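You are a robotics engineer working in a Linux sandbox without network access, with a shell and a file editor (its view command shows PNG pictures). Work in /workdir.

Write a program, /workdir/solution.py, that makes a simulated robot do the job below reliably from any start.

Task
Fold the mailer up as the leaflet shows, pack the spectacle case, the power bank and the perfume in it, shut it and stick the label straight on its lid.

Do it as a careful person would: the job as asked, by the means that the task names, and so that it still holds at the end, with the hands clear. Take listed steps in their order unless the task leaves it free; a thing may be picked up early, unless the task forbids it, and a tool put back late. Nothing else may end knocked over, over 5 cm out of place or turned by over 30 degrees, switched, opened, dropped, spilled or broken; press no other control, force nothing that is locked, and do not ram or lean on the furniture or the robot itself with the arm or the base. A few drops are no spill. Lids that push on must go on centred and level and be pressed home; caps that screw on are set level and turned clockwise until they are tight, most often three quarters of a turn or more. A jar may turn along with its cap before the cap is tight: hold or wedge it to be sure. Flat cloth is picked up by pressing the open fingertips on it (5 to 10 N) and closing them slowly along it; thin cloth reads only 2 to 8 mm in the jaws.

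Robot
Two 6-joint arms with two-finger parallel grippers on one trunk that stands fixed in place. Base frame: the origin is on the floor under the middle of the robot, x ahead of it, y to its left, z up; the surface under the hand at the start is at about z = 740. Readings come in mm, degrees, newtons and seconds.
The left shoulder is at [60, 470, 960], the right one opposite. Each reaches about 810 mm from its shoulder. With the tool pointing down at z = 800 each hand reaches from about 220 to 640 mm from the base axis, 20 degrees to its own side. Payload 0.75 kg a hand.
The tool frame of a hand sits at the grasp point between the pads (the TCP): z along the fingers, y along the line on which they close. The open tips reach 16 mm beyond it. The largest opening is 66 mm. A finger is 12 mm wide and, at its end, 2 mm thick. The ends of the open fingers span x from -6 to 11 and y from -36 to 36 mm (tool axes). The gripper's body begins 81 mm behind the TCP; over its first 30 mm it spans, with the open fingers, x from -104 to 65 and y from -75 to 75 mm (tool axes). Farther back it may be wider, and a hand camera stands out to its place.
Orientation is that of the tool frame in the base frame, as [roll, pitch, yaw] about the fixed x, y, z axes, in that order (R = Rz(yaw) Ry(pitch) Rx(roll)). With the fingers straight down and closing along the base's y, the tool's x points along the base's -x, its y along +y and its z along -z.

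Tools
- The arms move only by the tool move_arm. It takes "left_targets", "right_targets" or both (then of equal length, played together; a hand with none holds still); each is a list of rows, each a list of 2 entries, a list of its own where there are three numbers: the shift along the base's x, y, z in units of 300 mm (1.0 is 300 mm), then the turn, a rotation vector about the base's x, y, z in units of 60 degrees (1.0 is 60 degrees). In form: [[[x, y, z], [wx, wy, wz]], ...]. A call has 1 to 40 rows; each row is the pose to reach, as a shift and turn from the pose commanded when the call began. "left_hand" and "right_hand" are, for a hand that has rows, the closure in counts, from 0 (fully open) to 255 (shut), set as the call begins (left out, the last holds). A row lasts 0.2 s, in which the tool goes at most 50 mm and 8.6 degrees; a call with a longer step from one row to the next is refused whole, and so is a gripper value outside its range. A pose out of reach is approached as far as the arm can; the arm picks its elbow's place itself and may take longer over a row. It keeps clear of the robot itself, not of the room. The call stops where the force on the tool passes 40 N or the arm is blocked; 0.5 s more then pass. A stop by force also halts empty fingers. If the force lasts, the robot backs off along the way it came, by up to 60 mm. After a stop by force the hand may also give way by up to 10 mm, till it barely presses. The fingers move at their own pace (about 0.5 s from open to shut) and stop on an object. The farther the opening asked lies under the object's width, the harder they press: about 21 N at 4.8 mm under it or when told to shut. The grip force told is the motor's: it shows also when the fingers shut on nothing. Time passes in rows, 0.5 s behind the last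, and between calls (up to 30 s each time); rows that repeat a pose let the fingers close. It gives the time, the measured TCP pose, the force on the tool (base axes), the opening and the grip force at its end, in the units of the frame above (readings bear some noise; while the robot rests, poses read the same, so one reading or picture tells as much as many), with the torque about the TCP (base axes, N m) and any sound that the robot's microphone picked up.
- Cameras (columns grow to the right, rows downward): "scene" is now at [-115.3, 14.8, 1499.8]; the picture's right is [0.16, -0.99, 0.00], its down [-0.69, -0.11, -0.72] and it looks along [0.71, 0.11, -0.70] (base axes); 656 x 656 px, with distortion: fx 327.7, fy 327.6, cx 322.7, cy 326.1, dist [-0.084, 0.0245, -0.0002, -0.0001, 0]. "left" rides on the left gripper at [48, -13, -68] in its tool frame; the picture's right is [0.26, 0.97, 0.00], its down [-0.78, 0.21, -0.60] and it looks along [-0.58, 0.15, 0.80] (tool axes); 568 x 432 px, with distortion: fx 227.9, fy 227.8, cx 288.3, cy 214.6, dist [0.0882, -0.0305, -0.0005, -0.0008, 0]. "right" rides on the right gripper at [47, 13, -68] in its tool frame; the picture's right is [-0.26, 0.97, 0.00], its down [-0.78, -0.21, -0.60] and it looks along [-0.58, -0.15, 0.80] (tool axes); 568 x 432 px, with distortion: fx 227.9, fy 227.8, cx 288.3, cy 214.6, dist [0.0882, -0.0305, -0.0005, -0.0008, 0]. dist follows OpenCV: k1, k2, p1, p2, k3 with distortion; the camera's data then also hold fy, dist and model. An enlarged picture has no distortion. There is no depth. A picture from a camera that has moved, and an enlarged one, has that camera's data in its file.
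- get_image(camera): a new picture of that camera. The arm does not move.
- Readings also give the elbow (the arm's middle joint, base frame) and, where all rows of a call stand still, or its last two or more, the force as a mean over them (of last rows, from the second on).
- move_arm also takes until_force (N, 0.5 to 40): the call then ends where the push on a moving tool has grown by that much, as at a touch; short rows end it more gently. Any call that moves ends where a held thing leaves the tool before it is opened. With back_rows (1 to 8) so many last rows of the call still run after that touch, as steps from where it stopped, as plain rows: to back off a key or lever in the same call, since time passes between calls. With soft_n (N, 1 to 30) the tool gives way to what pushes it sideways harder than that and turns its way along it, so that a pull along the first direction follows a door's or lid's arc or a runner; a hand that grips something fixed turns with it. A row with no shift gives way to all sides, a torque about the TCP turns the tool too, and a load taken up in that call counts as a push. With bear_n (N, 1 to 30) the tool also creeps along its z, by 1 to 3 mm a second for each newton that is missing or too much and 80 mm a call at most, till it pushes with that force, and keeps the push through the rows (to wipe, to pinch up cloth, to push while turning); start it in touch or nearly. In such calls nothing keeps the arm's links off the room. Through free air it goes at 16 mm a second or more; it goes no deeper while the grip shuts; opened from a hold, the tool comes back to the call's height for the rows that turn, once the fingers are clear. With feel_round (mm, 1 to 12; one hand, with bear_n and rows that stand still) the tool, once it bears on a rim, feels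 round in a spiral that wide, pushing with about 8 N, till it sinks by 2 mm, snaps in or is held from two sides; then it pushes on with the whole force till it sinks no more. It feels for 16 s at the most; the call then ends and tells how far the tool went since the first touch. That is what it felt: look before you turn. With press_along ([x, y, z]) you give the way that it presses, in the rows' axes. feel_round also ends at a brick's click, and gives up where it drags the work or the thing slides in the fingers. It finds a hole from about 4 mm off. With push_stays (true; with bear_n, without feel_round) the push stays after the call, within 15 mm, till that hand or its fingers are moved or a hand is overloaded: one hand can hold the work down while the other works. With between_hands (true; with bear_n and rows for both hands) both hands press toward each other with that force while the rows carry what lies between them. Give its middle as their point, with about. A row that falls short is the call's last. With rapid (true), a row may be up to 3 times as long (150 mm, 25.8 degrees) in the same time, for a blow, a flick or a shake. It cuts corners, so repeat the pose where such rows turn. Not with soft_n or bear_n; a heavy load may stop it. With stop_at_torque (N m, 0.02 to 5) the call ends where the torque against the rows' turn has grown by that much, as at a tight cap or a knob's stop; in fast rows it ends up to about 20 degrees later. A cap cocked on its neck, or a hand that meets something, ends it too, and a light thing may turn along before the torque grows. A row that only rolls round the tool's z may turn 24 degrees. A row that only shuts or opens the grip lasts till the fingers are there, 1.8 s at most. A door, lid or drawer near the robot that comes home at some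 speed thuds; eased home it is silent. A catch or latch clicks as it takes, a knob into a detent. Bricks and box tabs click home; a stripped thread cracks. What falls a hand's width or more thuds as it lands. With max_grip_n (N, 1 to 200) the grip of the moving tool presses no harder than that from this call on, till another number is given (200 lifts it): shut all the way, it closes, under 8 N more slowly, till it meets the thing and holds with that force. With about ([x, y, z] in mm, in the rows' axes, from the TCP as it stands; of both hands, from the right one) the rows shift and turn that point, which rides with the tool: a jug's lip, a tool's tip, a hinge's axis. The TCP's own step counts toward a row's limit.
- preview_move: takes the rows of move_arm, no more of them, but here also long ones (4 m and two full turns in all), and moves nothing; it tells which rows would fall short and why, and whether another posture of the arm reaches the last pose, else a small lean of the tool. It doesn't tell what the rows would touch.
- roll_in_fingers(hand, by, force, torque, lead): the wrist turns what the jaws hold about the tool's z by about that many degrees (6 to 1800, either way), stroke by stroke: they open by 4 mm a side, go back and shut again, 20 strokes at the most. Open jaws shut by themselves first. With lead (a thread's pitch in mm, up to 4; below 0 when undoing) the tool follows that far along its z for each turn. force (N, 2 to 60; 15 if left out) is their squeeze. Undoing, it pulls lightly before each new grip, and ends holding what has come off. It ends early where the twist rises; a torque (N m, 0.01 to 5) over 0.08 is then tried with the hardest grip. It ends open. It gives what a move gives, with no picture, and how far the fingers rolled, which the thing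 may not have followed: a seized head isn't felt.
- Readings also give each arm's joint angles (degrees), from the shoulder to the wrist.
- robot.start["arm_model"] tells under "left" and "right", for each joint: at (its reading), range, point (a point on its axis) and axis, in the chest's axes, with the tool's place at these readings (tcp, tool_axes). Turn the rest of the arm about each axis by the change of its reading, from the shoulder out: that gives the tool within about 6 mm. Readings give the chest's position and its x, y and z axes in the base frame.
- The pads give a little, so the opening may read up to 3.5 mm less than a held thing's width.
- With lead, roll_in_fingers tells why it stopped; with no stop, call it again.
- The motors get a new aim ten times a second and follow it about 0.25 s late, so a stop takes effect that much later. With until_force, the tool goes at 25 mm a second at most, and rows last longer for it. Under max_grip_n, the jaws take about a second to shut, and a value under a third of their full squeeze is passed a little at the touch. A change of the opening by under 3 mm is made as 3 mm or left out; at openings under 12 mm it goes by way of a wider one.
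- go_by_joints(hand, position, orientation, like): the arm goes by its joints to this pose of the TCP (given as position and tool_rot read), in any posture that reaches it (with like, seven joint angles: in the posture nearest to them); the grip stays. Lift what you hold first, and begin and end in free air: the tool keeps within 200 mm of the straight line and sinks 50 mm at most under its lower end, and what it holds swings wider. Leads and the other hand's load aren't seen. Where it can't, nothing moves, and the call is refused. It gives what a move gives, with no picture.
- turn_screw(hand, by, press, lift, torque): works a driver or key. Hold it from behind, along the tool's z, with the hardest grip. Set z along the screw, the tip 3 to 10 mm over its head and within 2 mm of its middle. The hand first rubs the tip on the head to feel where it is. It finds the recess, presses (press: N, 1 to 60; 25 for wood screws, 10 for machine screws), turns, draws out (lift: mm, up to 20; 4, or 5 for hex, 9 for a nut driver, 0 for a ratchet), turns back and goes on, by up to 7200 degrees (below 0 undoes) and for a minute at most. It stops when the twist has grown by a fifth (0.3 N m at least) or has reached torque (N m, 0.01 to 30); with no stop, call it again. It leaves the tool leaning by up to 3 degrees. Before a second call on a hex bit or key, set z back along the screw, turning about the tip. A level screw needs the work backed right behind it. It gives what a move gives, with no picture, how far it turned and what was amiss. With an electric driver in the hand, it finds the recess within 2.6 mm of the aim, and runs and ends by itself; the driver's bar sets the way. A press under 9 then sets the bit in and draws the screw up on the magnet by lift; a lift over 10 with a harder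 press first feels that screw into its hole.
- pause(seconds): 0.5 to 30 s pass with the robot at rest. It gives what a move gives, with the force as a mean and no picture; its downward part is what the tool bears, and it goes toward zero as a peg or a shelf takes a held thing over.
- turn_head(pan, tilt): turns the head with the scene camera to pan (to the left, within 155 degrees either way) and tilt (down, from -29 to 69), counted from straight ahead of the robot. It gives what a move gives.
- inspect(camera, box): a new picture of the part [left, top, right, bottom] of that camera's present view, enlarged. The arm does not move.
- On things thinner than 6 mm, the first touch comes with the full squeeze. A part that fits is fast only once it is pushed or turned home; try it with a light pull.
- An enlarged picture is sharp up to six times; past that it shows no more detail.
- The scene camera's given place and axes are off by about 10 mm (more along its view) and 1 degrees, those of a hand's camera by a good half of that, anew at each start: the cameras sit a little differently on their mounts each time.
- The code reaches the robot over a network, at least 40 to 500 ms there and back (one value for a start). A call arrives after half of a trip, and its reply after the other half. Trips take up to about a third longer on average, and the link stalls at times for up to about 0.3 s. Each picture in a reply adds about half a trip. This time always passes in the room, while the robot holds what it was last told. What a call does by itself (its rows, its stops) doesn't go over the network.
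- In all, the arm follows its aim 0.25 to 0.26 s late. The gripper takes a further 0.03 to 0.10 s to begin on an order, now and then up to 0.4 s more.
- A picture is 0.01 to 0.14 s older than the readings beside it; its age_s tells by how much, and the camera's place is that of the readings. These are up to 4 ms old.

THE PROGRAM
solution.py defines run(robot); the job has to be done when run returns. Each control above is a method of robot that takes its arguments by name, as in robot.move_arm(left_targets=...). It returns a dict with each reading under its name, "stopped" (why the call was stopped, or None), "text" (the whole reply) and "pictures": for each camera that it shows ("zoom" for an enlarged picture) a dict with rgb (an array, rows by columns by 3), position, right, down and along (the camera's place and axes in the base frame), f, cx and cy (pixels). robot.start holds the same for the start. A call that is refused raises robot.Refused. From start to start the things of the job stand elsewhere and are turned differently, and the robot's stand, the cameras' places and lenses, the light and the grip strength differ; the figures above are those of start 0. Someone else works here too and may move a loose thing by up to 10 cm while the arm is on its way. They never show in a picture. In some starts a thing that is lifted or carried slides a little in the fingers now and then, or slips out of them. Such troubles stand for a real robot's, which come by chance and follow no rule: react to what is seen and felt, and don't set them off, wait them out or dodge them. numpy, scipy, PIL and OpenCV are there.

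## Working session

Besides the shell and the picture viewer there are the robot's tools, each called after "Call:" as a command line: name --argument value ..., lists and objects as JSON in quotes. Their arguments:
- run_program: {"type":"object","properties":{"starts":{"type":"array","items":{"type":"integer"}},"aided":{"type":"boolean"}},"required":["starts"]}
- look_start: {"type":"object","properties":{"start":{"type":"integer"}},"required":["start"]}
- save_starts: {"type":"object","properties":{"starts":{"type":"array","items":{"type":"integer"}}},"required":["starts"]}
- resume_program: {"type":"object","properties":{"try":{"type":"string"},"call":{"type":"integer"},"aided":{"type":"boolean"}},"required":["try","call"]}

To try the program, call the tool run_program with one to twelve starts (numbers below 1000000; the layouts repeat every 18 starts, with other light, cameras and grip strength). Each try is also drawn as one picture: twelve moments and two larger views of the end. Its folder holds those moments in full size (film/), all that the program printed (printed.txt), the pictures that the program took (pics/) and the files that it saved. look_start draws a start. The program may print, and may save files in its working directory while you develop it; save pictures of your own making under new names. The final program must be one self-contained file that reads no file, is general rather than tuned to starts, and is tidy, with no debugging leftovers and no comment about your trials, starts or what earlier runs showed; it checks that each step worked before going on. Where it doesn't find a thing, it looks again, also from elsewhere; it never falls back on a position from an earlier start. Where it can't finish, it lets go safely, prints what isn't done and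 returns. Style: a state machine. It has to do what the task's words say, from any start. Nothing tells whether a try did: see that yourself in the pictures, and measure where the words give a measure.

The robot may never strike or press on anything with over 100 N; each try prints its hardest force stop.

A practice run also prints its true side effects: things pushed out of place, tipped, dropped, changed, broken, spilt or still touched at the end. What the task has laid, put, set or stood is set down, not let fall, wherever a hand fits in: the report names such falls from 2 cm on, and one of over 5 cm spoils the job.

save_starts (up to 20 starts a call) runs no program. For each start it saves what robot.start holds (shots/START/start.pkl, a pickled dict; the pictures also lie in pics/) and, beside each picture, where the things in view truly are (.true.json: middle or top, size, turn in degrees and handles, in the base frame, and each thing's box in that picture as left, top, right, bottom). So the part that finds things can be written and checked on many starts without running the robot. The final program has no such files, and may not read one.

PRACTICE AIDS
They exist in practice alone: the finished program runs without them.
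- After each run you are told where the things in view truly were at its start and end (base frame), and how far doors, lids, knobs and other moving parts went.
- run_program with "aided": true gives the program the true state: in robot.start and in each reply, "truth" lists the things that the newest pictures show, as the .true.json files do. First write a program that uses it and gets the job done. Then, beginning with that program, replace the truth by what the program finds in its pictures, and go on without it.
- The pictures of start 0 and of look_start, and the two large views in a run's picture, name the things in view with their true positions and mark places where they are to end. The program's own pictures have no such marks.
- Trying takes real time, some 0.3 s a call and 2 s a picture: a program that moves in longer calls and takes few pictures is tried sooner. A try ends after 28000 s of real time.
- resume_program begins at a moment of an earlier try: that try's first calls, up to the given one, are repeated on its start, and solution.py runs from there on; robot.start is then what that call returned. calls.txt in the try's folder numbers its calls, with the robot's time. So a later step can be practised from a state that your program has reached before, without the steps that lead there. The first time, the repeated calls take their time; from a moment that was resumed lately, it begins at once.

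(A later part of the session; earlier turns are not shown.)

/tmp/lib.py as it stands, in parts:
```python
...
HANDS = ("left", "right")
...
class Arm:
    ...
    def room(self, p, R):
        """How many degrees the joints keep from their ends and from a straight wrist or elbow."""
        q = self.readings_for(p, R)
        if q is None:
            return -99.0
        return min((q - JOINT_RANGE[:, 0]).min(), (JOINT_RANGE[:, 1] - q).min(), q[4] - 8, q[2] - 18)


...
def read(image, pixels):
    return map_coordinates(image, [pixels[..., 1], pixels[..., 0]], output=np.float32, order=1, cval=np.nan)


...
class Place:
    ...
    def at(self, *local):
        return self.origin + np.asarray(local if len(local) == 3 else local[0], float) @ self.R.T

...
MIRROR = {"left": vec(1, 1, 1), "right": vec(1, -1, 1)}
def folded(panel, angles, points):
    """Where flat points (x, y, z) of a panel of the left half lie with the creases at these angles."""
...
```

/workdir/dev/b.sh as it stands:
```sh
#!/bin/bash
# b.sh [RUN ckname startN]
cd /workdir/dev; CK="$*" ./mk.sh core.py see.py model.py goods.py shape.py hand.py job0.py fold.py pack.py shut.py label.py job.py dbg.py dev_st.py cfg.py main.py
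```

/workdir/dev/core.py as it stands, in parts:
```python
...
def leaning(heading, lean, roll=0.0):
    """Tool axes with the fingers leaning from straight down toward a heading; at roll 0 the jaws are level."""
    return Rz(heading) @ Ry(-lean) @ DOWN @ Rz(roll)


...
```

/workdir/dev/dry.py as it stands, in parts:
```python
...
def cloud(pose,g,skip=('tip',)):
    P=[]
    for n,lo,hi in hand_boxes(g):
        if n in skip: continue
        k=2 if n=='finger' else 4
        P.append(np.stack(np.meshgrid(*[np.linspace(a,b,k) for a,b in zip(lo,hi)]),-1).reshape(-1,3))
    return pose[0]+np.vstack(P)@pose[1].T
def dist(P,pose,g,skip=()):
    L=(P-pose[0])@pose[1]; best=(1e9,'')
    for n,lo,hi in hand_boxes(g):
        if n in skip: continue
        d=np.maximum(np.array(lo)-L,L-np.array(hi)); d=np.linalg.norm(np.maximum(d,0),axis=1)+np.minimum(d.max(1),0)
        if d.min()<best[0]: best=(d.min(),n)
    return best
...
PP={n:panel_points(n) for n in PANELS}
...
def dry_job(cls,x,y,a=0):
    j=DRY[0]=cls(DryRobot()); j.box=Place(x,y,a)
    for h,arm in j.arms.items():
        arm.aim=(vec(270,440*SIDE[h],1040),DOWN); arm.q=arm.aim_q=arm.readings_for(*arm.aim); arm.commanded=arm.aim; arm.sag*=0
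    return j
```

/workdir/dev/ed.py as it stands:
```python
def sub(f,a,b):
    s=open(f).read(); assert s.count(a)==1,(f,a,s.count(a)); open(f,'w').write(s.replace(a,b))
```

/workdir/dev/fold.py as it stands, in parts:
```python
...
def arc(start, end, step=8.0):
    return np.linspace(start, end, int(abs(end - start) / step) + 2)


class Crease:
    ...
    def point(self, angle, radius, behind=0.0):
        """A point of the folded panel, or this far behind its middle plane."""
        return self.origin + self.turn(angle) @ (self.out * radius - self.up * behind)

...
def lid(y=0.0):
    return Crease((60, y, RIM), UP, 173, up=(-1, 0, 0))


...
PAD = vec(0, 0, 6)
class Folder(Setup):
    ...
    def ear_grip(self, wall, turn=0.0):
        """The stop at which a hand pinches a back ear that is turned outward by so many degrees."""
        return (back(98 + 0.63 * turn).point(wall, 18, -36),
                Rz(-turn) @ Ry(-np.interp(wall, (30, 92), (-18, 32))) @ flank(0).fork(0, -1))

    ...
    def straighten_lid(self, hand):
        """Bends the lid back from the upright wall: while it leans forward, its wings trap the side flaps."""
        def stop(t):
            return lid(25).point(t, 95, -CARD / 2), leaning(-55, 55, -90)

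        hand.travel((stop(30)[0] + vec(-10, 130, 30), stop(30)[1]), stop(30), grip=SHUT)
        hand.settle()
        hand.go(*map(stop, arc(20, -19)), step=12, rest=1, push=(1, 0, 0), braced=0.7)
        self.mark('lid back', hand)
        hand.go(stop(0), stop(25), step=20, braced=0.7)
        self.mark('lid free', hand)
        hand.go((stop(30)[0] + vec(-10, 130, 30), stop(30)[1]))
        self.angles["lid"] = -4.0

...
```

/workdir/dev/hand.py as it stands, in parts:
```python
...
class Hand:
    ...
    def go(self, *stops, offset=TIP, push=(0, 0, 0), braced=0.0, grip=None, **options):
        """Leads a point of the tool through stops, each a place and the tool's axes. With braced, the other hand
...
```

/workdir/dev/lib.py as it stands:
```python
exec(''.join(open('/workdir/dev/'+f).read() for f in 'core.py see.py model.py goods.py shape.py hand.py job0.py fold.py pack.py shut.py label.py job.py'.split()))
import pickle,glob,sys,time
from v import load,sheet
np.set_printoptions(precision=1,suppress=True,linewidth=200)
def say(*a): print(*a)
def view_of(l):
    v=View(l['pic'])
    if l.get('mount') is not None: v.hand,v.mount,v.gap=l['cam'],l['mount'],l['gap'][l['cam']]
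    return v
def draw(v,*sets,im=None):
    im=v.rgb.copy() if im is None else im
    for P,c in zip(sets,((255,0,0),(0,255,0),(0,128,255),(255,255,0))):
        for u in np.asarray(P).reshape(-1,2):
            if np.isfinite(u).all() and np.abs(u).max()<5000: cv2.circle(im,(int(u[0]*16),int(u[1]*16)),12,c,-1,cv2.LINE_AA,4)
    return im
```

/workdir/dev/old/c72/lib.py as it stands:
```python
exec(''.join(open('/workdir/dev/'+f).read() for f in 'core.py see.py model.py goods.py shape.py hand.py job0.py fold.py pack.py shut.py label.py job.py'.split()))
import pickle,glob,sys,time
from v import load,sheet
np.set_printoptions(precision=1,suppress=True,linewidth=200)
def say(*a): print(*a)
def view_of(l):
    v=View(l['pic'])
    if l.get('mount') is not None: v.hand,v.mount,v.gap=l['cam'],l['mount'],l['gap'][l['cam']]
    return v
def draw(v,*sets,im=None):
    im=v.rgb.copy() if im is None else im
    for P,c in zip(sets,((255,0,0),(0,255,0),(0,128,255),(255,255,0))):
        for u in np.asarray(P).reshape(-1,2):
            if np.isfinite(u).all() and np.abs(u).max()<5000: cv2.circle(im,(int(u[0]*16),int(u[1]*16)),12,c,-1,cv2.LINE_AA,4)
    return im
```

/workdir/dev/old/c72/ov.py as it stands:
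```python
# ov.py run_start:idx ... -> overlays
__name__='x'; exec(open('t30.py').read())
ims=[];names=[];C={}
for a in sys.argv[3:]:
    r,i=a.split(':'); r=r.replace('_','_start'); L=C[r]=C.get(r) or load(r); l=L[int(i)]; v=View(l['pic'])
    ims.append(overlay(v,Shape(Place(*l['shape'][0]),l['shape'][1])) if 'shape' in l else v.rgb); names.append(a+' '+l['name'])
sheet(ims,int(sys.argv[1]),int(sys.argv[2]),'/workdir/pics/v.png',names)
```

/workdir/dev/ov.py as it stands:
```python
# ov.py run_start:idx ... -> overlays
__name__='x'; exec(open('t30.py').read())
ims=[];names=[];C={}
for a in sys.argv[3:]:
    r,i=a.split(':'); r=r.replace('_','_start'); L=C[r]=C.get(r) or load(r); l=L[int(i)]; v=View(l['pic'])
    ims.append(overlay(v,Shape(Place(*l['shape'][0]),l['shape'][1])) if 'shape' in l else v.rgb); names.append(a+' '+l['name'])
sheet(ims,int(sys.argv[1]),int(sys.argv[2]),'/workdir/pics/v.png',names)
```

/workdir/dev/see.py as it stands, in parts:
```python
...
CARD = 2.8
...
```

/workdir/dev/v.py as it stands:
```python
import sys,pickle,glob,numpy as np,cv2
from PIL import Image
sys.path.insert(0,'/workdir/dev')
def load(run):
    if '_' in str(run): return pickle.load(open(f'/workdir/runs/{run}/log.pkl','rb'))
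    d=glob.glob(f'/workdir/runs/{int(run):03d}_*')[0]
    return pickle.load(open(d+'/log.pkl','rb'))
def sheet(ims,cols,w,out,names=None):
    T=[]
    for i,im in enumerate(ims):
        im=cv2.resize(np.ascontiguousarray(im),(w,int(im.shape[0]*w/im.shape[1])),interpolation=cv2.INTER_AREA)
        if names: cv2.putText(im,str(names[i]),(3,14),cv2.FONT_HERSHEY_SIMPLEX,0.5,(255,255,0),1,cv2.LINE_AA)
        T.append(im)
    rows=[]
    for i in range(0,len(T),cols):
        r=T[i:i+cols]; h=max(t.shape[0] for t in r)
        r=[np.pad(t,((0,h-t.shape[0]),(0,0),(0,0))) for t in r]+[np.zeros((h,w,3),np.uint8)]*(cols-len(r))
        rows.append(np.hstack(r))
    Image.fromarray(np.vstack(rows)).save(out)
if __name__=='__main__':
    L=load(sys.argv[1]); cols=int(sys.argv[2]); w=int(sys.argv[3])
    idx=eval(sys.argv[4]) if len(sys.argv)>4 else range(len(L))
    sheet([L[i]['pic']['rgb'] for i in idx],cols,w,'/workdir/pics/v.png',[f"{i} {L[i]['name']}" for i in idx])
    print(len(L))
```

```bash
cd /workdir/dev && cat hand.py job0.py d4.py; cat model.py
```

```text
# ---------------------------------------------------------------- a hand at the mailer

FINGER = vec(0, 34, 16)     # the tip of the open gripper's working finger


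class Hand:
    """A hand at work on the mailer. It is told everything in the mailer's axes, as if it were the left hand."""

    def __init__(self, job, name):
        self.job, self.name, self.rig, self.arm = job, name, job.rig, job.rig.arms[name]
        self.mirror = MIRROR[name]

    def pose(self, point, R, offset=TIP):
        m, box = self.mirror, self.job.box
        return pose_at(box.at(m * point), box.R @ (m[:, None] * R * m), m * offset)

    def where(self, offset=TIP):
        return self.mirror * self.job.box.local(self.arm.point(self.mirror * offset))

    def miss(self):
        return self.mirror * (self.rig.miss(self.name) @ self.job.box.R)

    def go(self, *stops, offset=TIP, push=(0, 0, 0), braced=0.0, grip=None, **options):
        """Leads a point of the tool through stops, each a place and the tool's axes. With braced, the other hand
        pushes back with that share of the level push."""
        paths = {self.name: [self.pose(*stop, offset) for stop in stops]}
        pushes = {self.name: self.job.box.way(self.mirror * np.atleast_2d(push))}
        if braced:
            other = self.rig.arms[OTHER[self.name]]
            paths[other.hand] = [other.aim]
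            pushes[other.hand] = pushes[self.name] * vec(-braced, -braced, 0) + UP * other.push[2]
        self.rig.move(paths, pivot=self.mirror * offset, push=pushes, grip=None if grip is None else {self.name: grip},
                      **options)

    def travel(self, *stops, offset=TIP, **options):
        """Goes by the joints to the first stop and straight on through the others."""
        poses = [self.pose(*stop, offset) for stop in stops]
        self.rig.go(self.name, *self.rig.by_joints(self.name, poses[0]), *poses[1:], **options)

    def settle(self, offset=TIP):
        self.rig.settle(self.name, self.mirror * offset)

    def rise(self, height, **options):
        self.arm.trim = np.zeros(3)
        self.rig.shift(self.name, UP * max(0.0, TABLE + height - self.arm.aim[0][2]), **options)

    def hold(self, x, y, R, z=CARD + 1, force=12.0, grip=SHUT):
        """Presses the fingertips on the card."""
        self.travel(((x, y, z + 80), R), ((x, y, z + 7), R), grip=grip)
        self.go(((x, y, z), R), step=4)
        self.go(((x, y, z), R), push=(0, 0, -force))

    def let_go(self, height=90.0):
        self.rig.shift(self.name, UP * 6, step=6)
        self.rise(height)


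# ---------------------------------------------------------------- the job

# Where each hand looks at the blank from: fingertip x, y, z by the blank's axes; heading, lean and roll of the left hand.
STATIONS = ((70, 90, 170, -60, 10, -90), (40, 120, 130, -90, 40, -90), (-40, 40, 110, -40, 45, -50),
            (130, 60, 120, -130, 40, -130), (20, 20, 100, -90, 25, -150), (-30, 180, 110, -60, 20, -40),
            (150, 10, 110, -70, 35, -80), (0, 200, 100, -100, 45, -110), (-60, 0, 120, -20, 30, -110),
            (60, 100, 80, -80, 5, -30))


class Setup:
    """Finds the blank and learns from it where the hands and the cameras truly are."""

    def __init__(self, robot):
        self.robot, self.rig = robot, Rig(robot)
        self.arms = self.rig.arms
        self.box, self.angles = None, dict.fromkeys(WHOLE, 0.0)
        self.covers = {}        # the corners, in the mailer's axes, of what lies in it or on it

    def park(self, *hands):
        self.rig.move({hand: self.rig.by_joints(hand, (vec(270, 440 * SIDE[hand], 1040), DOWN)) for hand in hands})

    def views(self, hand, middle, half):
        """Pictures of the table on a hand's side: first the scene camera's, then that hand's from several places."""
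        self.park(hand)
        yield self.rig.look("scene", middle, half)
        for x, y in ((270, 440), (250, 270), (360, 400)):
            self.rig.go(hand, *self.rig.by_joints(hand, (vec(x, y * SIDE[hand], 1010), DOWN)))
            yield self.rig.look(hand)

    def survey(self):
        for hand in HANDS:
            self.rig.jump(hand, self.arms[hand].pose())
        self.park(*HANDS)
        for pan, tilt in ((5, 56), (25, 50), (-20, 50)):
            self.rig.take(self.robot.turn_head(pan=pan, tilt=tilt))
            self.box, score = find_blank(self.rig.look("scene"))
            if score > 0.5:
                return
        raise Trouble("the flat mailer is not in sight")

    def stations(self, hand):
        """The poses from which a hand looks at the blank, each drawn toward its shoulder as far as its reach asks."""
        s, home = SIDE[hand], unit((shoulder(hand) - self.box.origin) * [1, 1, 0])
        for x, y, z, heading, lean, roll in STATIONS:
            p, R = pose_at(self.box.at(x, s * y, z), leaning(s * heading, lean, s * roll))
            far = np.linalg.norm(p - R[:, 2] * HAND_LENGTH - shoulder(hand)) > 480
            poses = [(p + home * by, R) for by in ((0, 30, 60, 90, 120) if far else (0,))]
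            yield from [pose for pose in poses if self.arms[hand].room(*pose) >= 8 and off_platform(pose) > 10][:1]

    def calibrate(self):
        rig, rough, sightings = self.rig, self.box, []
        for hand in HANDS:
            arm, own = self.arms[hand], []
            for pose in self.stations(hand):
                before = arm.aim
                try:
                    rig.go(hand, *rig.by_joints(hand, pose))
                except Halt:
                    rig.jump(hand, before)
                    continue
                arm.learn_sag()
                view = rig.look(hand)
                if own:
                    sighting = Sighting(view, self.box, (30, 20, 12, 6, 3, 2) if len(own) < 3 else (12, 6, 3, 2))
                else:
                    sighting = Sighting(view, find_blank(view)[0] or self.box, (45, 30, 20, 12, 6, 3, 2))
                if sighting.count < 40:
                    continue
                own.append(sighting)
                self.box, misses = adjust_arms(self.arms, sightings + own, self.box, rough)
                arm.aim = arm.pose(arm.aim_q)
            if len(own) < 5:
                raise Trouble(f"the {hand} hand's camera does not see the mailer well")
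            sightings += own
            self.park(hand)
        say('cal', misses)
        self.box, misses = adjust_arms(self.arms, [s for s, miss in zip(sightings, misses) if miss < 5], self.box, rough)
        say('cal', misses)
        for arm in self.arms.values():
            arm.aim = arm.pose(arm.aim_q)
        view = rig.look("scene", self.box.at(90, 0, 0), 290)
        seen = find_blank(view)[0]
        require(seen and seen.near(rough, 15, 5), "the mailer has moved")
        pose = self.box.camera_seeing(seen, view.pose)
        view.pose = pose
        by = fit_outline(view, lambda v: view.project(self.box.at(FLAT_EDGES), moved(pose, v)), vec(30, 30, 30, 2, 2, 2),
                         (20, 10, 5, 2))[0]
        pose = moved(pose, by)
        rig.scene_error = np.r_[pose[0] - view.told[0], rotvec(pose[1] @ view.told[1].T)]
        rig.scene.pose = moved(rig.scene.told, rig.scene_error)
        if np.linalg.norm(rig.scene_error[:3]) > 45 or np.linalg.norm(rig.scene_error[3:]) > 4 or np.median(misses) > 2:
            raise Trouble("the cameras do not agree on where the mailer is")

    def see(self, *creases):
        """Measures where the mailer is and how the named creases stand. Gives what the picture shows."""
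        shape = Shape(self.box, self.angles)
        for margin in (50, 150):
            points = shape.points()
            low, high = points.min(0), points.max(0)
            view = self.rig.look("scene", (low + high) / 2, max(180, (high - low).max() / 2) + margin)
            seen = Evidence(view, [self.box.at(corners) for corners in self.covers.values()])
            shape = seen.measure(shape, creases)
            self.seen(shape, creases, seen.misfit(shape))
            if seen.misfit(shape) < 0.1:
                self.box, self.angles = shape.place, shape.angles
                return seen
        raise Trouble("the mailer does not look as it should")

    def expect(self, limits, *creases):
        """Checks by sight that creases stand within limits, and measures others along with them."""
        self.angles.update({name: np.mean(limit) for name, limit in limits.items()})
        self.see(*creases, *limits)
        for name, (low, high) in limits.items():
            if not low <= self.angles[name] <= high:
                raise Trouble(f"the {name} crease stands at {self.angles[name]:.0f} degrees")
# dry run of the state machine: d4.py [v] [python to exec]
import sys
exec(open('lib.py').read()); exec(open('dry.py').read())
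VERBOSE='v' in sys.argv[1:]
TYP={'lid':5,'back':44,'front':13,'left outer':47,'right outer':47,'left top':35,'right top':35,'tuck':44}
DY=0
for a in sys.argv[1:]:
    if '=' in a: exec(a)
def sync(j):
    for n,a in j.angles.items():
        w=n.split(' ',1)
        if w[0] in HANDS: STATE[w[0]][w[1]]=a
        else: state(**{n:a})
def see(j,*names):
    if j.state=='lift the lid' and getattr(j,'pried',0): j.angles['lid']=TYP['lid']
    if j.state=='raise the back wall': j.angles['back']=TYP['back']
    if j.state=='lift the front wall' and 'front' in names: j.angles['front']=TYP['front']
    if j.state=='fold the right back ear': j.angles['back']=TYP['back']-10
    sync(j)
def enter(j,s):
    j.state=s; sync(j); print('##',s); j.rig.clicks=0
    if s=='peel the label': raise SystemExit
def mark(j,tag,h,off=None,**k):
    if tag=='trouble': raise SystemExit
    if tag=='lid': j.pried=1
    if tag=='lean-9': j.rig.clicks+=2
    if tag=='drawn': sync(j)
    if tag=='r112' and h.name=='right': state('right',outer=90,top=90,inner=90)
    if tag.startswith('steer'): a,b=eval(tag[5:]); state(lid=a,tuck=b)
    if VERBOSE: print('--',tag)
Job.see=see; Job.check_shut=lambda j:(j.left.travel(((0, 240, 135), leaning(-90, 50)), grip=OPEN),j.clear(j.left)); Job.enter=enter; Job.mark=mark; Job.do_pack=lambda j,g:None; DryRobot.Refused=KeyError
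j=dry_job(Job,320,60,-20); j.stands={k:Place(*u).changed((0,DY,0)) for k,(u,z) in STANDS.items()}
try: j.run('lift the lid')
except SystemExit: print('rows',j.robot.rows,'calls',j.robot.calls)
if 'foot' in sys.argv: [print(k,v) for k,v in FOOT.items() if v[0]>150]


# ---------------------------------------------------------------- the mailer's panels

# Each panel of the left half: its parent, the flat way from its crease outward, the crease's distance that way, and its
# flat outline. Panels whose outline begins on the middle line span both halves.
PANELS = {
    "base": (None, (0, 0), 0, [(-59, 0), (-59, 98), (59, 98), (59, 0)]),
    "front": ("base", (-1, 0), 59, [(-121.5, 0), (-121.5, 95), (-59, 95), (-59, 0)]),
    "back": ("base", (1, 0), 59, [(59, 0), (59, 95), (122, 95), (122, 0)]),
    "lid": ("back", (1, 0), 122, [(122, 0), (122, 86.5), (238.5, 86.5), (238.5, 0)]),
    "tuck": ("lid", (1, 0), 238.5, [(238.5, 0), (238.5, 82), (274, 82), (288, 76), (295, 61), (295, 0)]),
    "front ear": ("front", (0, 1), 95, [(-119.6, 95), (-118, 124), (-104, 148), (-66.5, 148), (-62.3, 144), (-62.3, 95)]),
    "back ear": ("back", (0, 1), 95, [(62.3, 95), (62.3, 144), (66.5, 148), (104, 148), (118, 124), (119.6, 95)]),
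    "outer": ("base", (0, 1), 98, [(-60.3, 98), (-60.3, 161), (60.3, 161), (60.3, 98)]),
    "top": ("outer", (0, 1), 161, [(-56, 161), (-56, 168), (56, 168), (56, 161)]),
    "inner": ("top", (0, 1), 168, [(-56, 168), (-53, 226), (53, 226), (56, 168)]),
    "wing": ("lid", (0, 1), 86.5, [(126, 86.5), (128, 99), (137, 112.7), (161, 132), (174.5, 140), (211.5, 140), (231, 87.5)]),
}
MIRROR = {"left": vec(1, 1, 1), "right": vec(1, -1, 1)}


def folded(panel, angles, points):
    """Where flat points (x, y, z) of a panel of the left half lie with the creases at these angles."""
    points = np.asarray(points, float)
    while panel != "base":
        parent, (x, y), distance, _ = PANELS[panel]
        crease = vec(x * distance, y * distance, CARD / 2)
        points = crease + (points - crease) @ rot(vec(y, -x, 0) * angles.get(panel, 0.0)).T
        panel = parent
    return points
```

```bash
cd /workdir/dev && python3 ov.py 2 700 089_24:6 088_16:6 && cat dry.py | cut -c1-240
```

```text
# dry-run checker: exec after the solution's code
import sys
np.set_printoptions(precision=0,suppress=True,linewidth=200)
def say(*a): print(*a)
def hand_boxes(g):
    B=[]
    for s in (1,-1):
        for z0 in (16,10,2,-8,-20,-34,-50):
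            z1={16:10,10:2,2:-8,-8:-20,-20:-34,-34:-50,-50:-70}[z0]; d=min(66,16-(z0+z1)/2)
            y=sorted([s*(g/2+d*0.12),s*(g/2+2+d*0.39)]); B.append(('finger' if z0<10 else 'tip',(-5-d*0.39,y[0],z1),(5+d*0.39,y[1],z0)))
    return B+[('rail',(-35,-78,-105),(35,78,-70)),('block',(-104,-25,-135),(-35,25,-85)),('cam',(35,-25,-85),(65,25,-60)),('wrist',(-38,-38,-215),(38,38,-105))]
def cloud(pose,g,skip=('tip',)):
    P=[]
    for n,lo,hi in hand_boxes(g):
        if n in skip: continue
        k=2 if n=='finger' else 4
        P.append(np.stack(np.meshgrid(*[np.linspace(a,b,k) for a,b in zip(lo,hi)]),-1).reshape(-1,3))
    return pose[0]+np.vstack(P)@pose[1].T
def dist(P,pose,g,skip=()):
    L=(P-pose[0])@pose[1]; best=(1e9,'')
    for n,lo,hi in hand_boxes(g):
        if n in skip: continue
        d=np.maximum(np.array(lo)-L,L-np.array(hi)); d=np.linalg.norm(np.maximum(d,0),axis=1)+np.minimum(d.max(1),0)
        if d.min()<best[0]: best=(d.min(),n)
    return best
def panel_points(name):
    poly=np.array(PANELS[name][3],np.float32); lo,hi=poly.min(0),poly.max(0)
    G=np.stack(np.meshgrid(*[np.linspace(a,b,int((b-a)/6)+2) for a,b in zip(lo,hi)]),-1).reshape(-1,2)
    G=np.array([p for p in G if cv2.pointPolygonTest(poly,(float(p[0]),float(p[1])),True)>=-0.1]+list(poly))
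    return np.c_[G,np.full(len(G),1.4)]
PP={n:panel_points(n) for n in PANELS}
STATE={'left':{},'right':{}}; DRY=[None]; FRAMES=[]
def state(side=None,**k):
    for h in ([side] if side else HANDS): STATE[h].update({n.replace('_',' '):v for n,v in k.items()})
class DryRobot:
    start=None
    def move_arm(s,**k): s.rows+=len(k.get('left_targets') or k.get('right_targets')); s.calls+=1; return dict(stopped=None,text='')
    def pause(s,**k): return dict(stopped=None,text='')
    rows=0; calls=0
def dry_take(rig,reply):
    return reply
Rig.take=dry_take
_move=Rig.move; _rows=Rig.rows_for
def dry_rows(rig,paths,*a):
    rows=_rows(rig,paths,*a); rig.last_rows=rows; return rows
Rig.rows_for=dry_rows
def dry_move(rig,paths,**k):
    _move(rig,paths,**k); j=DRY[0]; rows=rig.last_rows
    for h in HANDS: rig.arms[h].q=rig.arms[h].aim_q; rig.arms[h].gap=rig.arms[h].opening; rig.arms[h].force=np.zeros(3)
    f=sys._getframe(1)
    while f.f_code.co_name in('go','shift','grip','both','travel','rise','settle'): f=f.f_back
    for h in paths:
        g=rig.arms[h].opening; Q=np.array([r[h].q for r in rows]); o=OTHER[h]; out={}
        def rec(n,v,w=''):
            if v<out.get(n,(1e9,))[0]: out[n]=(v,w)
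        for r in rows[::2]+rows[-1:]:
            P=cloud(r[h].aim,g); Bd=cloud(r[h].aim,g,('tip','finger'))
            rec('table',Bd[:,2].min()-740); rec('platform',np.maximum(P[:,0]-185,P[:,2]-836).min())
            rec('other',dist(P,r[o].aim if o in r else rig.arms[o].aim,rig.arms[o].opening)[0])
            for zz in (770,820):
                B=j.box.local(P[P[:,2]<zz]); key=(getattr(j,'state',''),h,zz)
                if len(B) and 'carry' not in f.f_code.co_name and 'drag' not in f.f_code.co_name: k=np.abs(B[:,1]).argmax(); FOOT[key]=max(FOOT.get(key,(0,0)),(round(abs(B[k,1])),round(B[k,0])))
            rec('far',640-P[:,0].max())
            rec('feeder',np.maximum(P[:,1]+215,P[:,2]-820).min())
            rec('items',np.maximum(250-P[:,1],P[:,2]-768).min())
            for side in HANDS:
                for n in PANELS:
                    if n in('base','top'): continue
                    W=j.box.at(folded(n,STATE[side],PP[n])*MIRROR[side])
                    if W[:,2].max()<746 or np.linalg.norm(W-r[h].aim[0],axis=1).min()>200: continue
                    d,w=dist(W,r[h].aim,g,('tip',)); rec(side[0]+'.'+n,d+(6 if w=='finger' else 0),w)
        warn=' '.join(f"{n}{'/'+w if w else ''}={v-(6 if w=='finger' else 0):.0f}" for n,(v,w) in out.items() if v<(20 if n=='other' else FINGER_OK if w=='finger' else 5))
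        room=min((Q-JOINT_RANGE[:,0]).min(),(JOINT_RANGE[:,1]-Q).min())
        if room<12: warn+=f' ROOM={room:.0f}'
        if np.abs(Q[:,4]).min()<13: warn+=f' Q5={np.abs(Q[:,4]).min():.0f}'
        if Q[-1,4]<0: warn+=' FLIPPED'
        if Q[:,2].min()<28: warn+=f' STRETCH={Q[:,2].min():.0f}'
        key=(h,tuple(re.sub(r'=.*','',w) for w in warn.split())); same=LAST.get(h)==key; LAST[h]=key
        if (warn and not same) or (VERBOSE and h==list(paths)[0]): print(f"{f.f_code.co_name}:{f.f_lineno} {h[0]} n={len(rows)}",j.box.local(rig.arms[h].point()),Q[-1],warn)
Rig.move=dry_move
FOOT={}; VERBOSE=False; LAST={}; FINGER_OK=0
def dry_job(cls,x,y,a=0):
    j=DRY[0]=cls(DryRobot()); j.box=Place(x,y,a)
    for h,arm in j.arms.items():
        arm.aim=(vec(270,440*SIDE[h],1040),DOWN); arm.q=arm.aim_q=arm.readings_for(*arm.aim); arm.commanded=arm.aim; arm.sag*=0
    return j
```

View /workdir/pics/v.png

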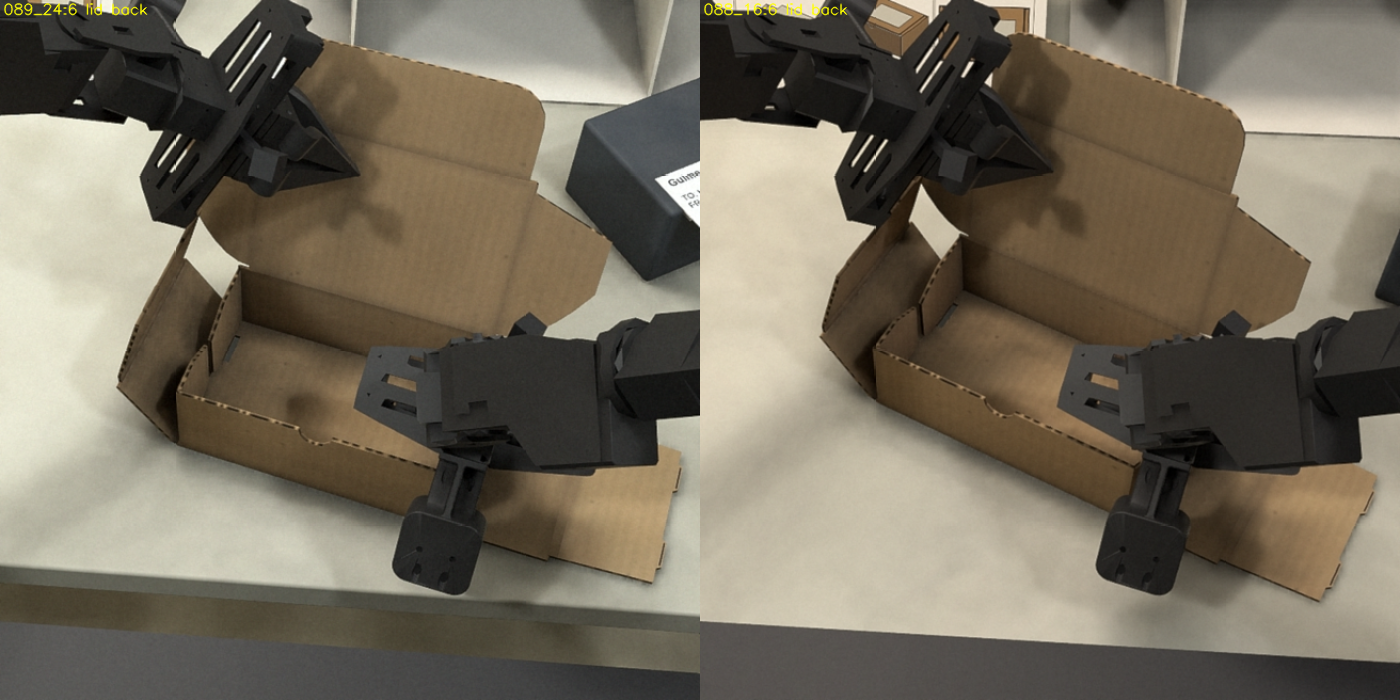

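```bash
cd /workdir/dev && python3 - <<'E'
from ed import sub
sub('fold.py','''        """Bends the lid back from the upright wall: while it leans forward, its wings trap the side flaps."""
        def stop(t):
            return lid(25).point(t, 95, -CARD / 2), leaning(-55, 55, -90)
''','''        """Bends the lid back from the upright wall: while it leans forward, its wings trap the side flaps. The finger
        pushes near the ear that is held, lest the mailer swing round it."""
        def stop(t):
            return lid(np.interp(t, (15, 30), (-45, 10))).point(t, 104, -CARD / 2), leaning(-55, 55, -90)
''')
sub('fold.py','''hand.go(*map(stop, arc(20, -19)), step=12''','''hand.go(*map(stop, arc(15, -19)), step=12''')
sub('fold.py','''hand.go(stop(0), stop(25), step=20''','''hand.go(stop(0), stop(15), stop(25), step=20''')
E
./b.sh >/dev/null; python3 d4.py v | awk '/## roll the left/{p=1} /## raise the right flap/{p=0} p' | head -30
```

```text
## roll the left wall
draw_back_wall:1431 r n=12 [ 28. -98.  10.] [ 61.  41.  95. -46.  46. -70.] 
-- drawn
straighten_lid:1466 l n=12 [  7.  10. 154.] [ 47.  25. 105.  95.  20. -20.] 
straighten_lid:1468 l n=16 [ 93. -45. 163.] [47. 40. 74. 57. 23. 21.] l.lid/rail=-16 l.tuck/wrist=-19 l.wing/rail=1 r.tuck/rail=-13
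-- lid back
straighten_lid:1470 l n=7 [ 15.  -8. 158.] [ 48.  27. 100.  89.  18. -12.] l.tuck/block=-17 r.lid/finger=-6 r.tuck/finger=-8
-- lid free
straighten_lid:1472 l n=4 [ -3. 140. 184.] [ 29.  12. 117.  85.  33. -21.] 
draw_back_wall:1431 r n=6 [ 35. -98.  22.] [  52.   39.   88.  -16.   49. -102.] r.lid/cam=-11 r.tuck/wrist=4 r.wing/cam=-10
-- drawn
roll_side:1483 l n=10 [ -3. 198.  73.] [ 22.  26. 113.  69.  36. -57.] 
roll_side:1484 l n=7 [ -2. 138.  81.] [ 29.  28. 110.  74.  36. -56.] 
-- r112
draw_back_wall:1431 r n=6 [ 28. -98.  10.] [ 61.  41.  95. -46.  46. -70.] 
-- drawn
right_back_wall:1450 r n=3 [ 29. -98.  12.] [ 59.  40.  94. -38.  46. -78.] 
-- eased
roll_side:1488 l n=3 [ -1. 105.  76.] [ 33.  31. 108.  78.  35. -57.] 
-- r97
roll_side:1488 l n=3 [-1. 87. 63.] [ 35.  33. 106.  81.  33. -58.] 
-- r84
roll_side:1488 l n=3 [ -1. 109.  51.] [ 32.  34. 108.  83.  35. -63.] 
-- r72
roll_side:1488 l n=3 [-1. 87. 59.] [ 35.  34. 106.  82.  33. -59.] 
-- r80
roll_side:1492 l n=3 [-10.  77.  54.] [ 45.  31. 105.  40.  18. -11.] 
-- roll
roll_side:1492 l n=2 [-10.  79.  40.] [ 49.  33. 101.  -1.  21.  32.] l.inner/rail=-9
-- roll
```

```bash
cd /workdir/dev && cat > e34.py <<'E'
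exec(open('lib.py').read()); exec(open('dry.py').read())
j=dry_job(Job,390,-5,-16)
rp=j.right.pose(*j.ear_grip(92),PAD)
def test(Y,r,head,lean,roll):
    out={}
    for t in (30,22,15,8,0,-10,-19):
        y=np.interp(t,(15,30),(Y,10))
        pose=j.left.pose(lid(y).point(t,r,-CARD/2),leaning(head,lean,roll))
        ang={'back':92,'lid':min(t,8)-2,'front':90,'front ear':90,'back ear':90}
        for side in HANDS:
            a=dict(ang,**({'outer':50,'top':37,'inner':20} if side=='left' else {}))
            for n in ('lid','tuck','wing','inner'):
                W=j.box.at(folded(n,a,PP[n])*MIRROR[side]); d,w=dist(W,pose,0,('tip','finger'))
                if d<out.get(n,(1e9,))[0]: out[n]=(round(d),w,t)
        d=min(dist(cloud(pose,0),rp,2)[0],dist(cloud(rp,2),pose,0)[0])
        if d<out.get('other',(1e9,))[0]: out['other']=(round(d),t)
        out['room']=min(out.get('room',99),round(j.arms['left'].room(*pose)))
    print(Y,r,head,lean,roll,out)
test(25,95,-55,55,-90)
for Y in (-30,-50):
  for a in ((-55,55,-90),(-45,60,-90),(-40,65,-90),(-45,70,-90),(-30,65,-90)): test(Y,104,*a)
E
python3 e34.py
```

```text
25 95 -55 55 -90 {'lid': (30, 'rail', 8), 'tuck': (6, 'rail', 8), 'wing': (27, 'rail', 8), 'inner': (19, 'rail', 30), 'other': (33, 30), 'room': 12}
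-30 104 -55 55 -90 {'lid': (21, 'rail', 8), 'tuck': (-10, 'block', 8), 'wing': (30, 'block', 15), 'inner': (27, 'rail', 30), 'other': (33, 22), 'room': 10}
-30 104 -45 60 -90 {'lid': (22, 'block', 8), 'tuck': (-1, 'block', 8), 'wing': (28, 'block', 8), 'inner': (18, 'rail', 30), 'other': (23, 15), 'room': 1}
-30 104 -40 65 -90 {'lid': (25, 'block', 8), 'tuck': (6, 'block', 8), 'wing': (28, 'block', -19), 'inner': (16, 'rail', 30), 'other': (18, 15), 'room': -3}
-30 104 -45 70 -90 {'lid': (17, 'block', 8), 'tuck': (4, 'block', 8), 'wing': (16, 'block', 8), 'inner': (3, 'rail', 30), 'other': (28, 15), 'room': 13}
-30 104 -30 65 -90 {'lid': (40, 'block', 8), 'tuck': (19, 'block', 8), 'wing': (42, 'block', 8), 'inner': (33, 'rail', 30), 'other': (6, 15), 'room': 4}
-50 104 -55 55 -90 {'lid': (21, 'rail', 8), 'tuck': (-19, 'block', 15), 'wing': (31, 'block', 15), 'inner': (27, 'rail', 30), 'other': (18, 15), 'room': 9}
-50 104 -45 60 -90 {'lid': (16, 'block', 8), 'tuck': (-13, 'block', 8), 'wing': (23, 'block', 15), 'inner': (18, 'rail', 30), 'other': (8, 15), 'room': -1}
-50 104 -40 65 -90 {'lid': (14, 'block', 8), 'tuck': (-6, 'block', 8), 'wing': (19, 'block', 8), 'inner': (16, 'rail', 30), 'other': (2, 15), 'room': -4}
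-50 104 -45 70 -90 {'lid': (4, 'block', 8), 'tuck': (-9, 'block', 8), 'wing': (7, 'block', 8), 'inner': (3, 'rail', 30), 'other': (8, 15), 'room': 10}
-50 104 -30 65 -90 {'lid': (33, 'block', 8), 'tuck': (10, 'block', 8), 'wing': (37, 'block', 8), 'inner': (33, 'rail', 30), 'other': (-10, 15), 'room': 4}
```

```bash
cd /workdir/dev && cat > e35.py <<'E'
exec(open('lib.py').read()); exec(open('dry.py').read())
j=dry_job(Job,390,-5,-16)
rp=j.right.pose(*j.ear_grip(92),PAD); rc=cloud(rp,2)
WW={}
for t in (30,15,8,-19):
    ang={'back':92,'lid':min(t,8)-2,'front':90,'front ear':90,'back ear':90}; L=[]
    for side in HANDS:
        a=dict(ang,**({'outer':50,'top':37,'inner':20} if side=='left' else {}))
        L+=[j.box.at(folded(n,a,PP[n][::2])*MIRROR[side]) for n in ('lid','tuck','wing','inner','front','outer')]
    WW[t]=np.vstack(L)
def test(Y,r,head,lean,roll):
    card=other=room=99
    for t in WW:
        pose=j.left.pose(lid(np.interp(t,(15,30),(Y,10))).point(t,r,-CARD/2),leaning(head,lean,roll))
        room=min(room,j.arms['left'].room(*pose))
        if room<8: return None
        card=min(card,dist(WW[t],pose,0,('tip','finger'))[0])
        other=min(other,dist(cloud(pose,0),rp,2)[0],dist(rc,pose,0)[0])
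        if min(card,other)<8: return None
    return card,other,room
res=[]
for Y in (-30,-45):
 for r in (95,108):
  for head in (-30,-45,-55,-65):
   for lean in (45,55,65,75):
    for roll in range(-180,180,30):
        x=test(Y,r,head,lean,roll)
        if x: res.append((min(x[0],x[1]-10,x[2]*1.5),Y,r,head,lean,roll,np.round(x)))
for x in sorted(res,key=lambda x:-x[0])[:30]: print(x)
E
time python3 e35.py
```

```text
real	0m3.222s
user	0m3.194s
sys	0m0.098s
```

```bash
cd /workdir/dev && sed -i 's/^def test/print([ (t,round(j.arms["left"].room(*j.left.pose(lid(25).point(t,95,-1.4),leaning(-55,55,-90))))) for t in WW])\ndef test/; s/if room<8: return None/if room<3: return None/; s/if min(card,other)<8: return None/if min(card,other)<0: return None/; s/for Y in (-30,-45)/for Y in (-10,-30)/' e35.py && time python3 e35.py; grep -n -A8 "def leaning" core.py; grep -n -A14 "def room" core.py
```

```text
[(30, 13), (15, 14), (8, 15), (-19, 18)]
(np.float64(14.313557490841674), -10, 108, -30, 75, -90, array([33., 27., 10.]))
(np.float64(12.025614470582894), -10, 108, -45, 65, -60, array([15., 37.,  8.]))
(np.float64(10.38925715101206), -10, 108, -30, 45, -120, array([10., 23.,  7.]))
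(np.float64(10.38925715101206), -10, 108, -30, 45, -90, array([16., 24.,  7.]))
(np.float64(10.38925715101206), -10, 108, -30, 45, -60, array([18., 21.,  7.]))
(np.float64(10.38925715101206), -10, 108, -30, 45, 60, array([10., 28.,  7.]))
(np.float64(9.747884600670243), -10, 108, -45, 65, -90, array([10., 36.,  8.]))
(np.float64(9.73994184631984), -10, 108, -30, 75, -180, array([23., 20., 10.]))
(np.float64(9.442288158015856), -10, 95, -30, 75, -90, array([29., 19.,  9.]))
(np.float64(9.239954928169567), -10, 108, -30, 75, 0, array([23., 20.,  6.]))
(np.float64(8.848348757342478), -10, 95, -30, 65, -120, array([ 9., 23.,  6.]))
(np.float64(8.848348757342478), -10, 95, -30, 65, -90, array([19., 23.,  6.]))
(np.float64(8.848348757342478), -10, 95, -30, 65, -60, array([22., 19.,  6.]))
(np.float64(8.61243775148803), -10, 95, -45, 65, -60, array([ 9., 32.,  9.]))
(np.float64(8.478384653560909), -10, 95, -30, 45, -60, array([12., 21.,  6.]))
(np.float64(8.412976812927631), -10, 95, -30, 75, -180, array([18., 18.,  9.]))
(np.float64(8.145163968086138), -10, 95, -30, 75, 0, array([20., 18.,  5.]))
(np.float64(8.075941500182104), -30, 108, -30, 45, 60, array([11., 18.,  7.]))
(np.float64(7.5539737249348065), -10, 95, -30, 45, -90, array([ 8., 22.,  6.]))
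(np.float64(7.151878741805227), -10, 95, -30, 65, -150, array([ 8., 17.,  6.]))
(np.float64(7.151878741805227), -10, 95, -30, 65, 30, array([ 8., 17.,  6.]))
(np.float64(6.414405860414618), -30, 108, -30, 45, -120, array([11., 16.,  7.]))
(np.float64(6.331422658886709), -10, 108, -45, 75, -60, array([ 6., 36., 11.]))
(np.float64(6.331422658886709), -30, 108, -45, 75, -60, array([ 6., 21., 10.]))
(np.float64(6.089267961535711), -10, 108, -30, 75, -150, array([ 7., 16., 10.]))
(np.float64(6.089267961535711), -10, 108, -30, 75, 30, array([22., 16., 10.]))
(np.float64(6.049147596238917), -10, 108, -30, 75, -120, array([12., 16., 10.]))
(np.float64(5.889483424884105), -10, 108, -30, 65, -180, array([15., 16.,  4.]))
(np.float64(5.889483424884105), -10, 108, -30, 65, -150, array([15., 17.,  4.]))
(np.float64(5.889483424884105), -10, 108, -30, 65, -120, array([17., 23.,  4.]))
76:def leaning(heading, lean, roll=0.0):
77-    """Tool axes with the fingers leaning from straight down toward a heading; at roll 0 the jaws are level."""
78-    return Rz(heading) @ Ry(-lean) @ DOWN @ Rz(roll)
79-
80-
81-def axes(along, closing):
82-    """Tool axes from the way that the fingers point and the way of the tool's y."""
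83-    z = unit(along)
84-    y = unit(closing - z * (closing @ z))
214:    def room(self, p, R):
215-        """How many degrees the joints keep from their ends and from a straight wrist or elbow."""
216-        q = self.readings_for(p, R)
217-        if q is None:
218-            return -99.0
219-        return min((q - JOINT_RANGE[:, 0]).min(), (JOINT_RANGE[:, 1] - q).min(), q[4] - 8, q[2] - 18, 168 - q[2])
220-
221-
222-def span(a, b, step, turn):
223-    """How many steps of these sizes lie between two poses."""
224-    return max(np.linalg.norm(b[0] - a[0]) / step, np.linalg.norm(rotvec(b[1] @ a[1].T)) / turn)
225-
226-
227-def between(a, b, t, pivot=np.zeros(3)):
228-    """A pose between two, with a point of the tool on a straight line."""
real	0m4.805s
user	0m4.664s
sys	0m0.088s
```

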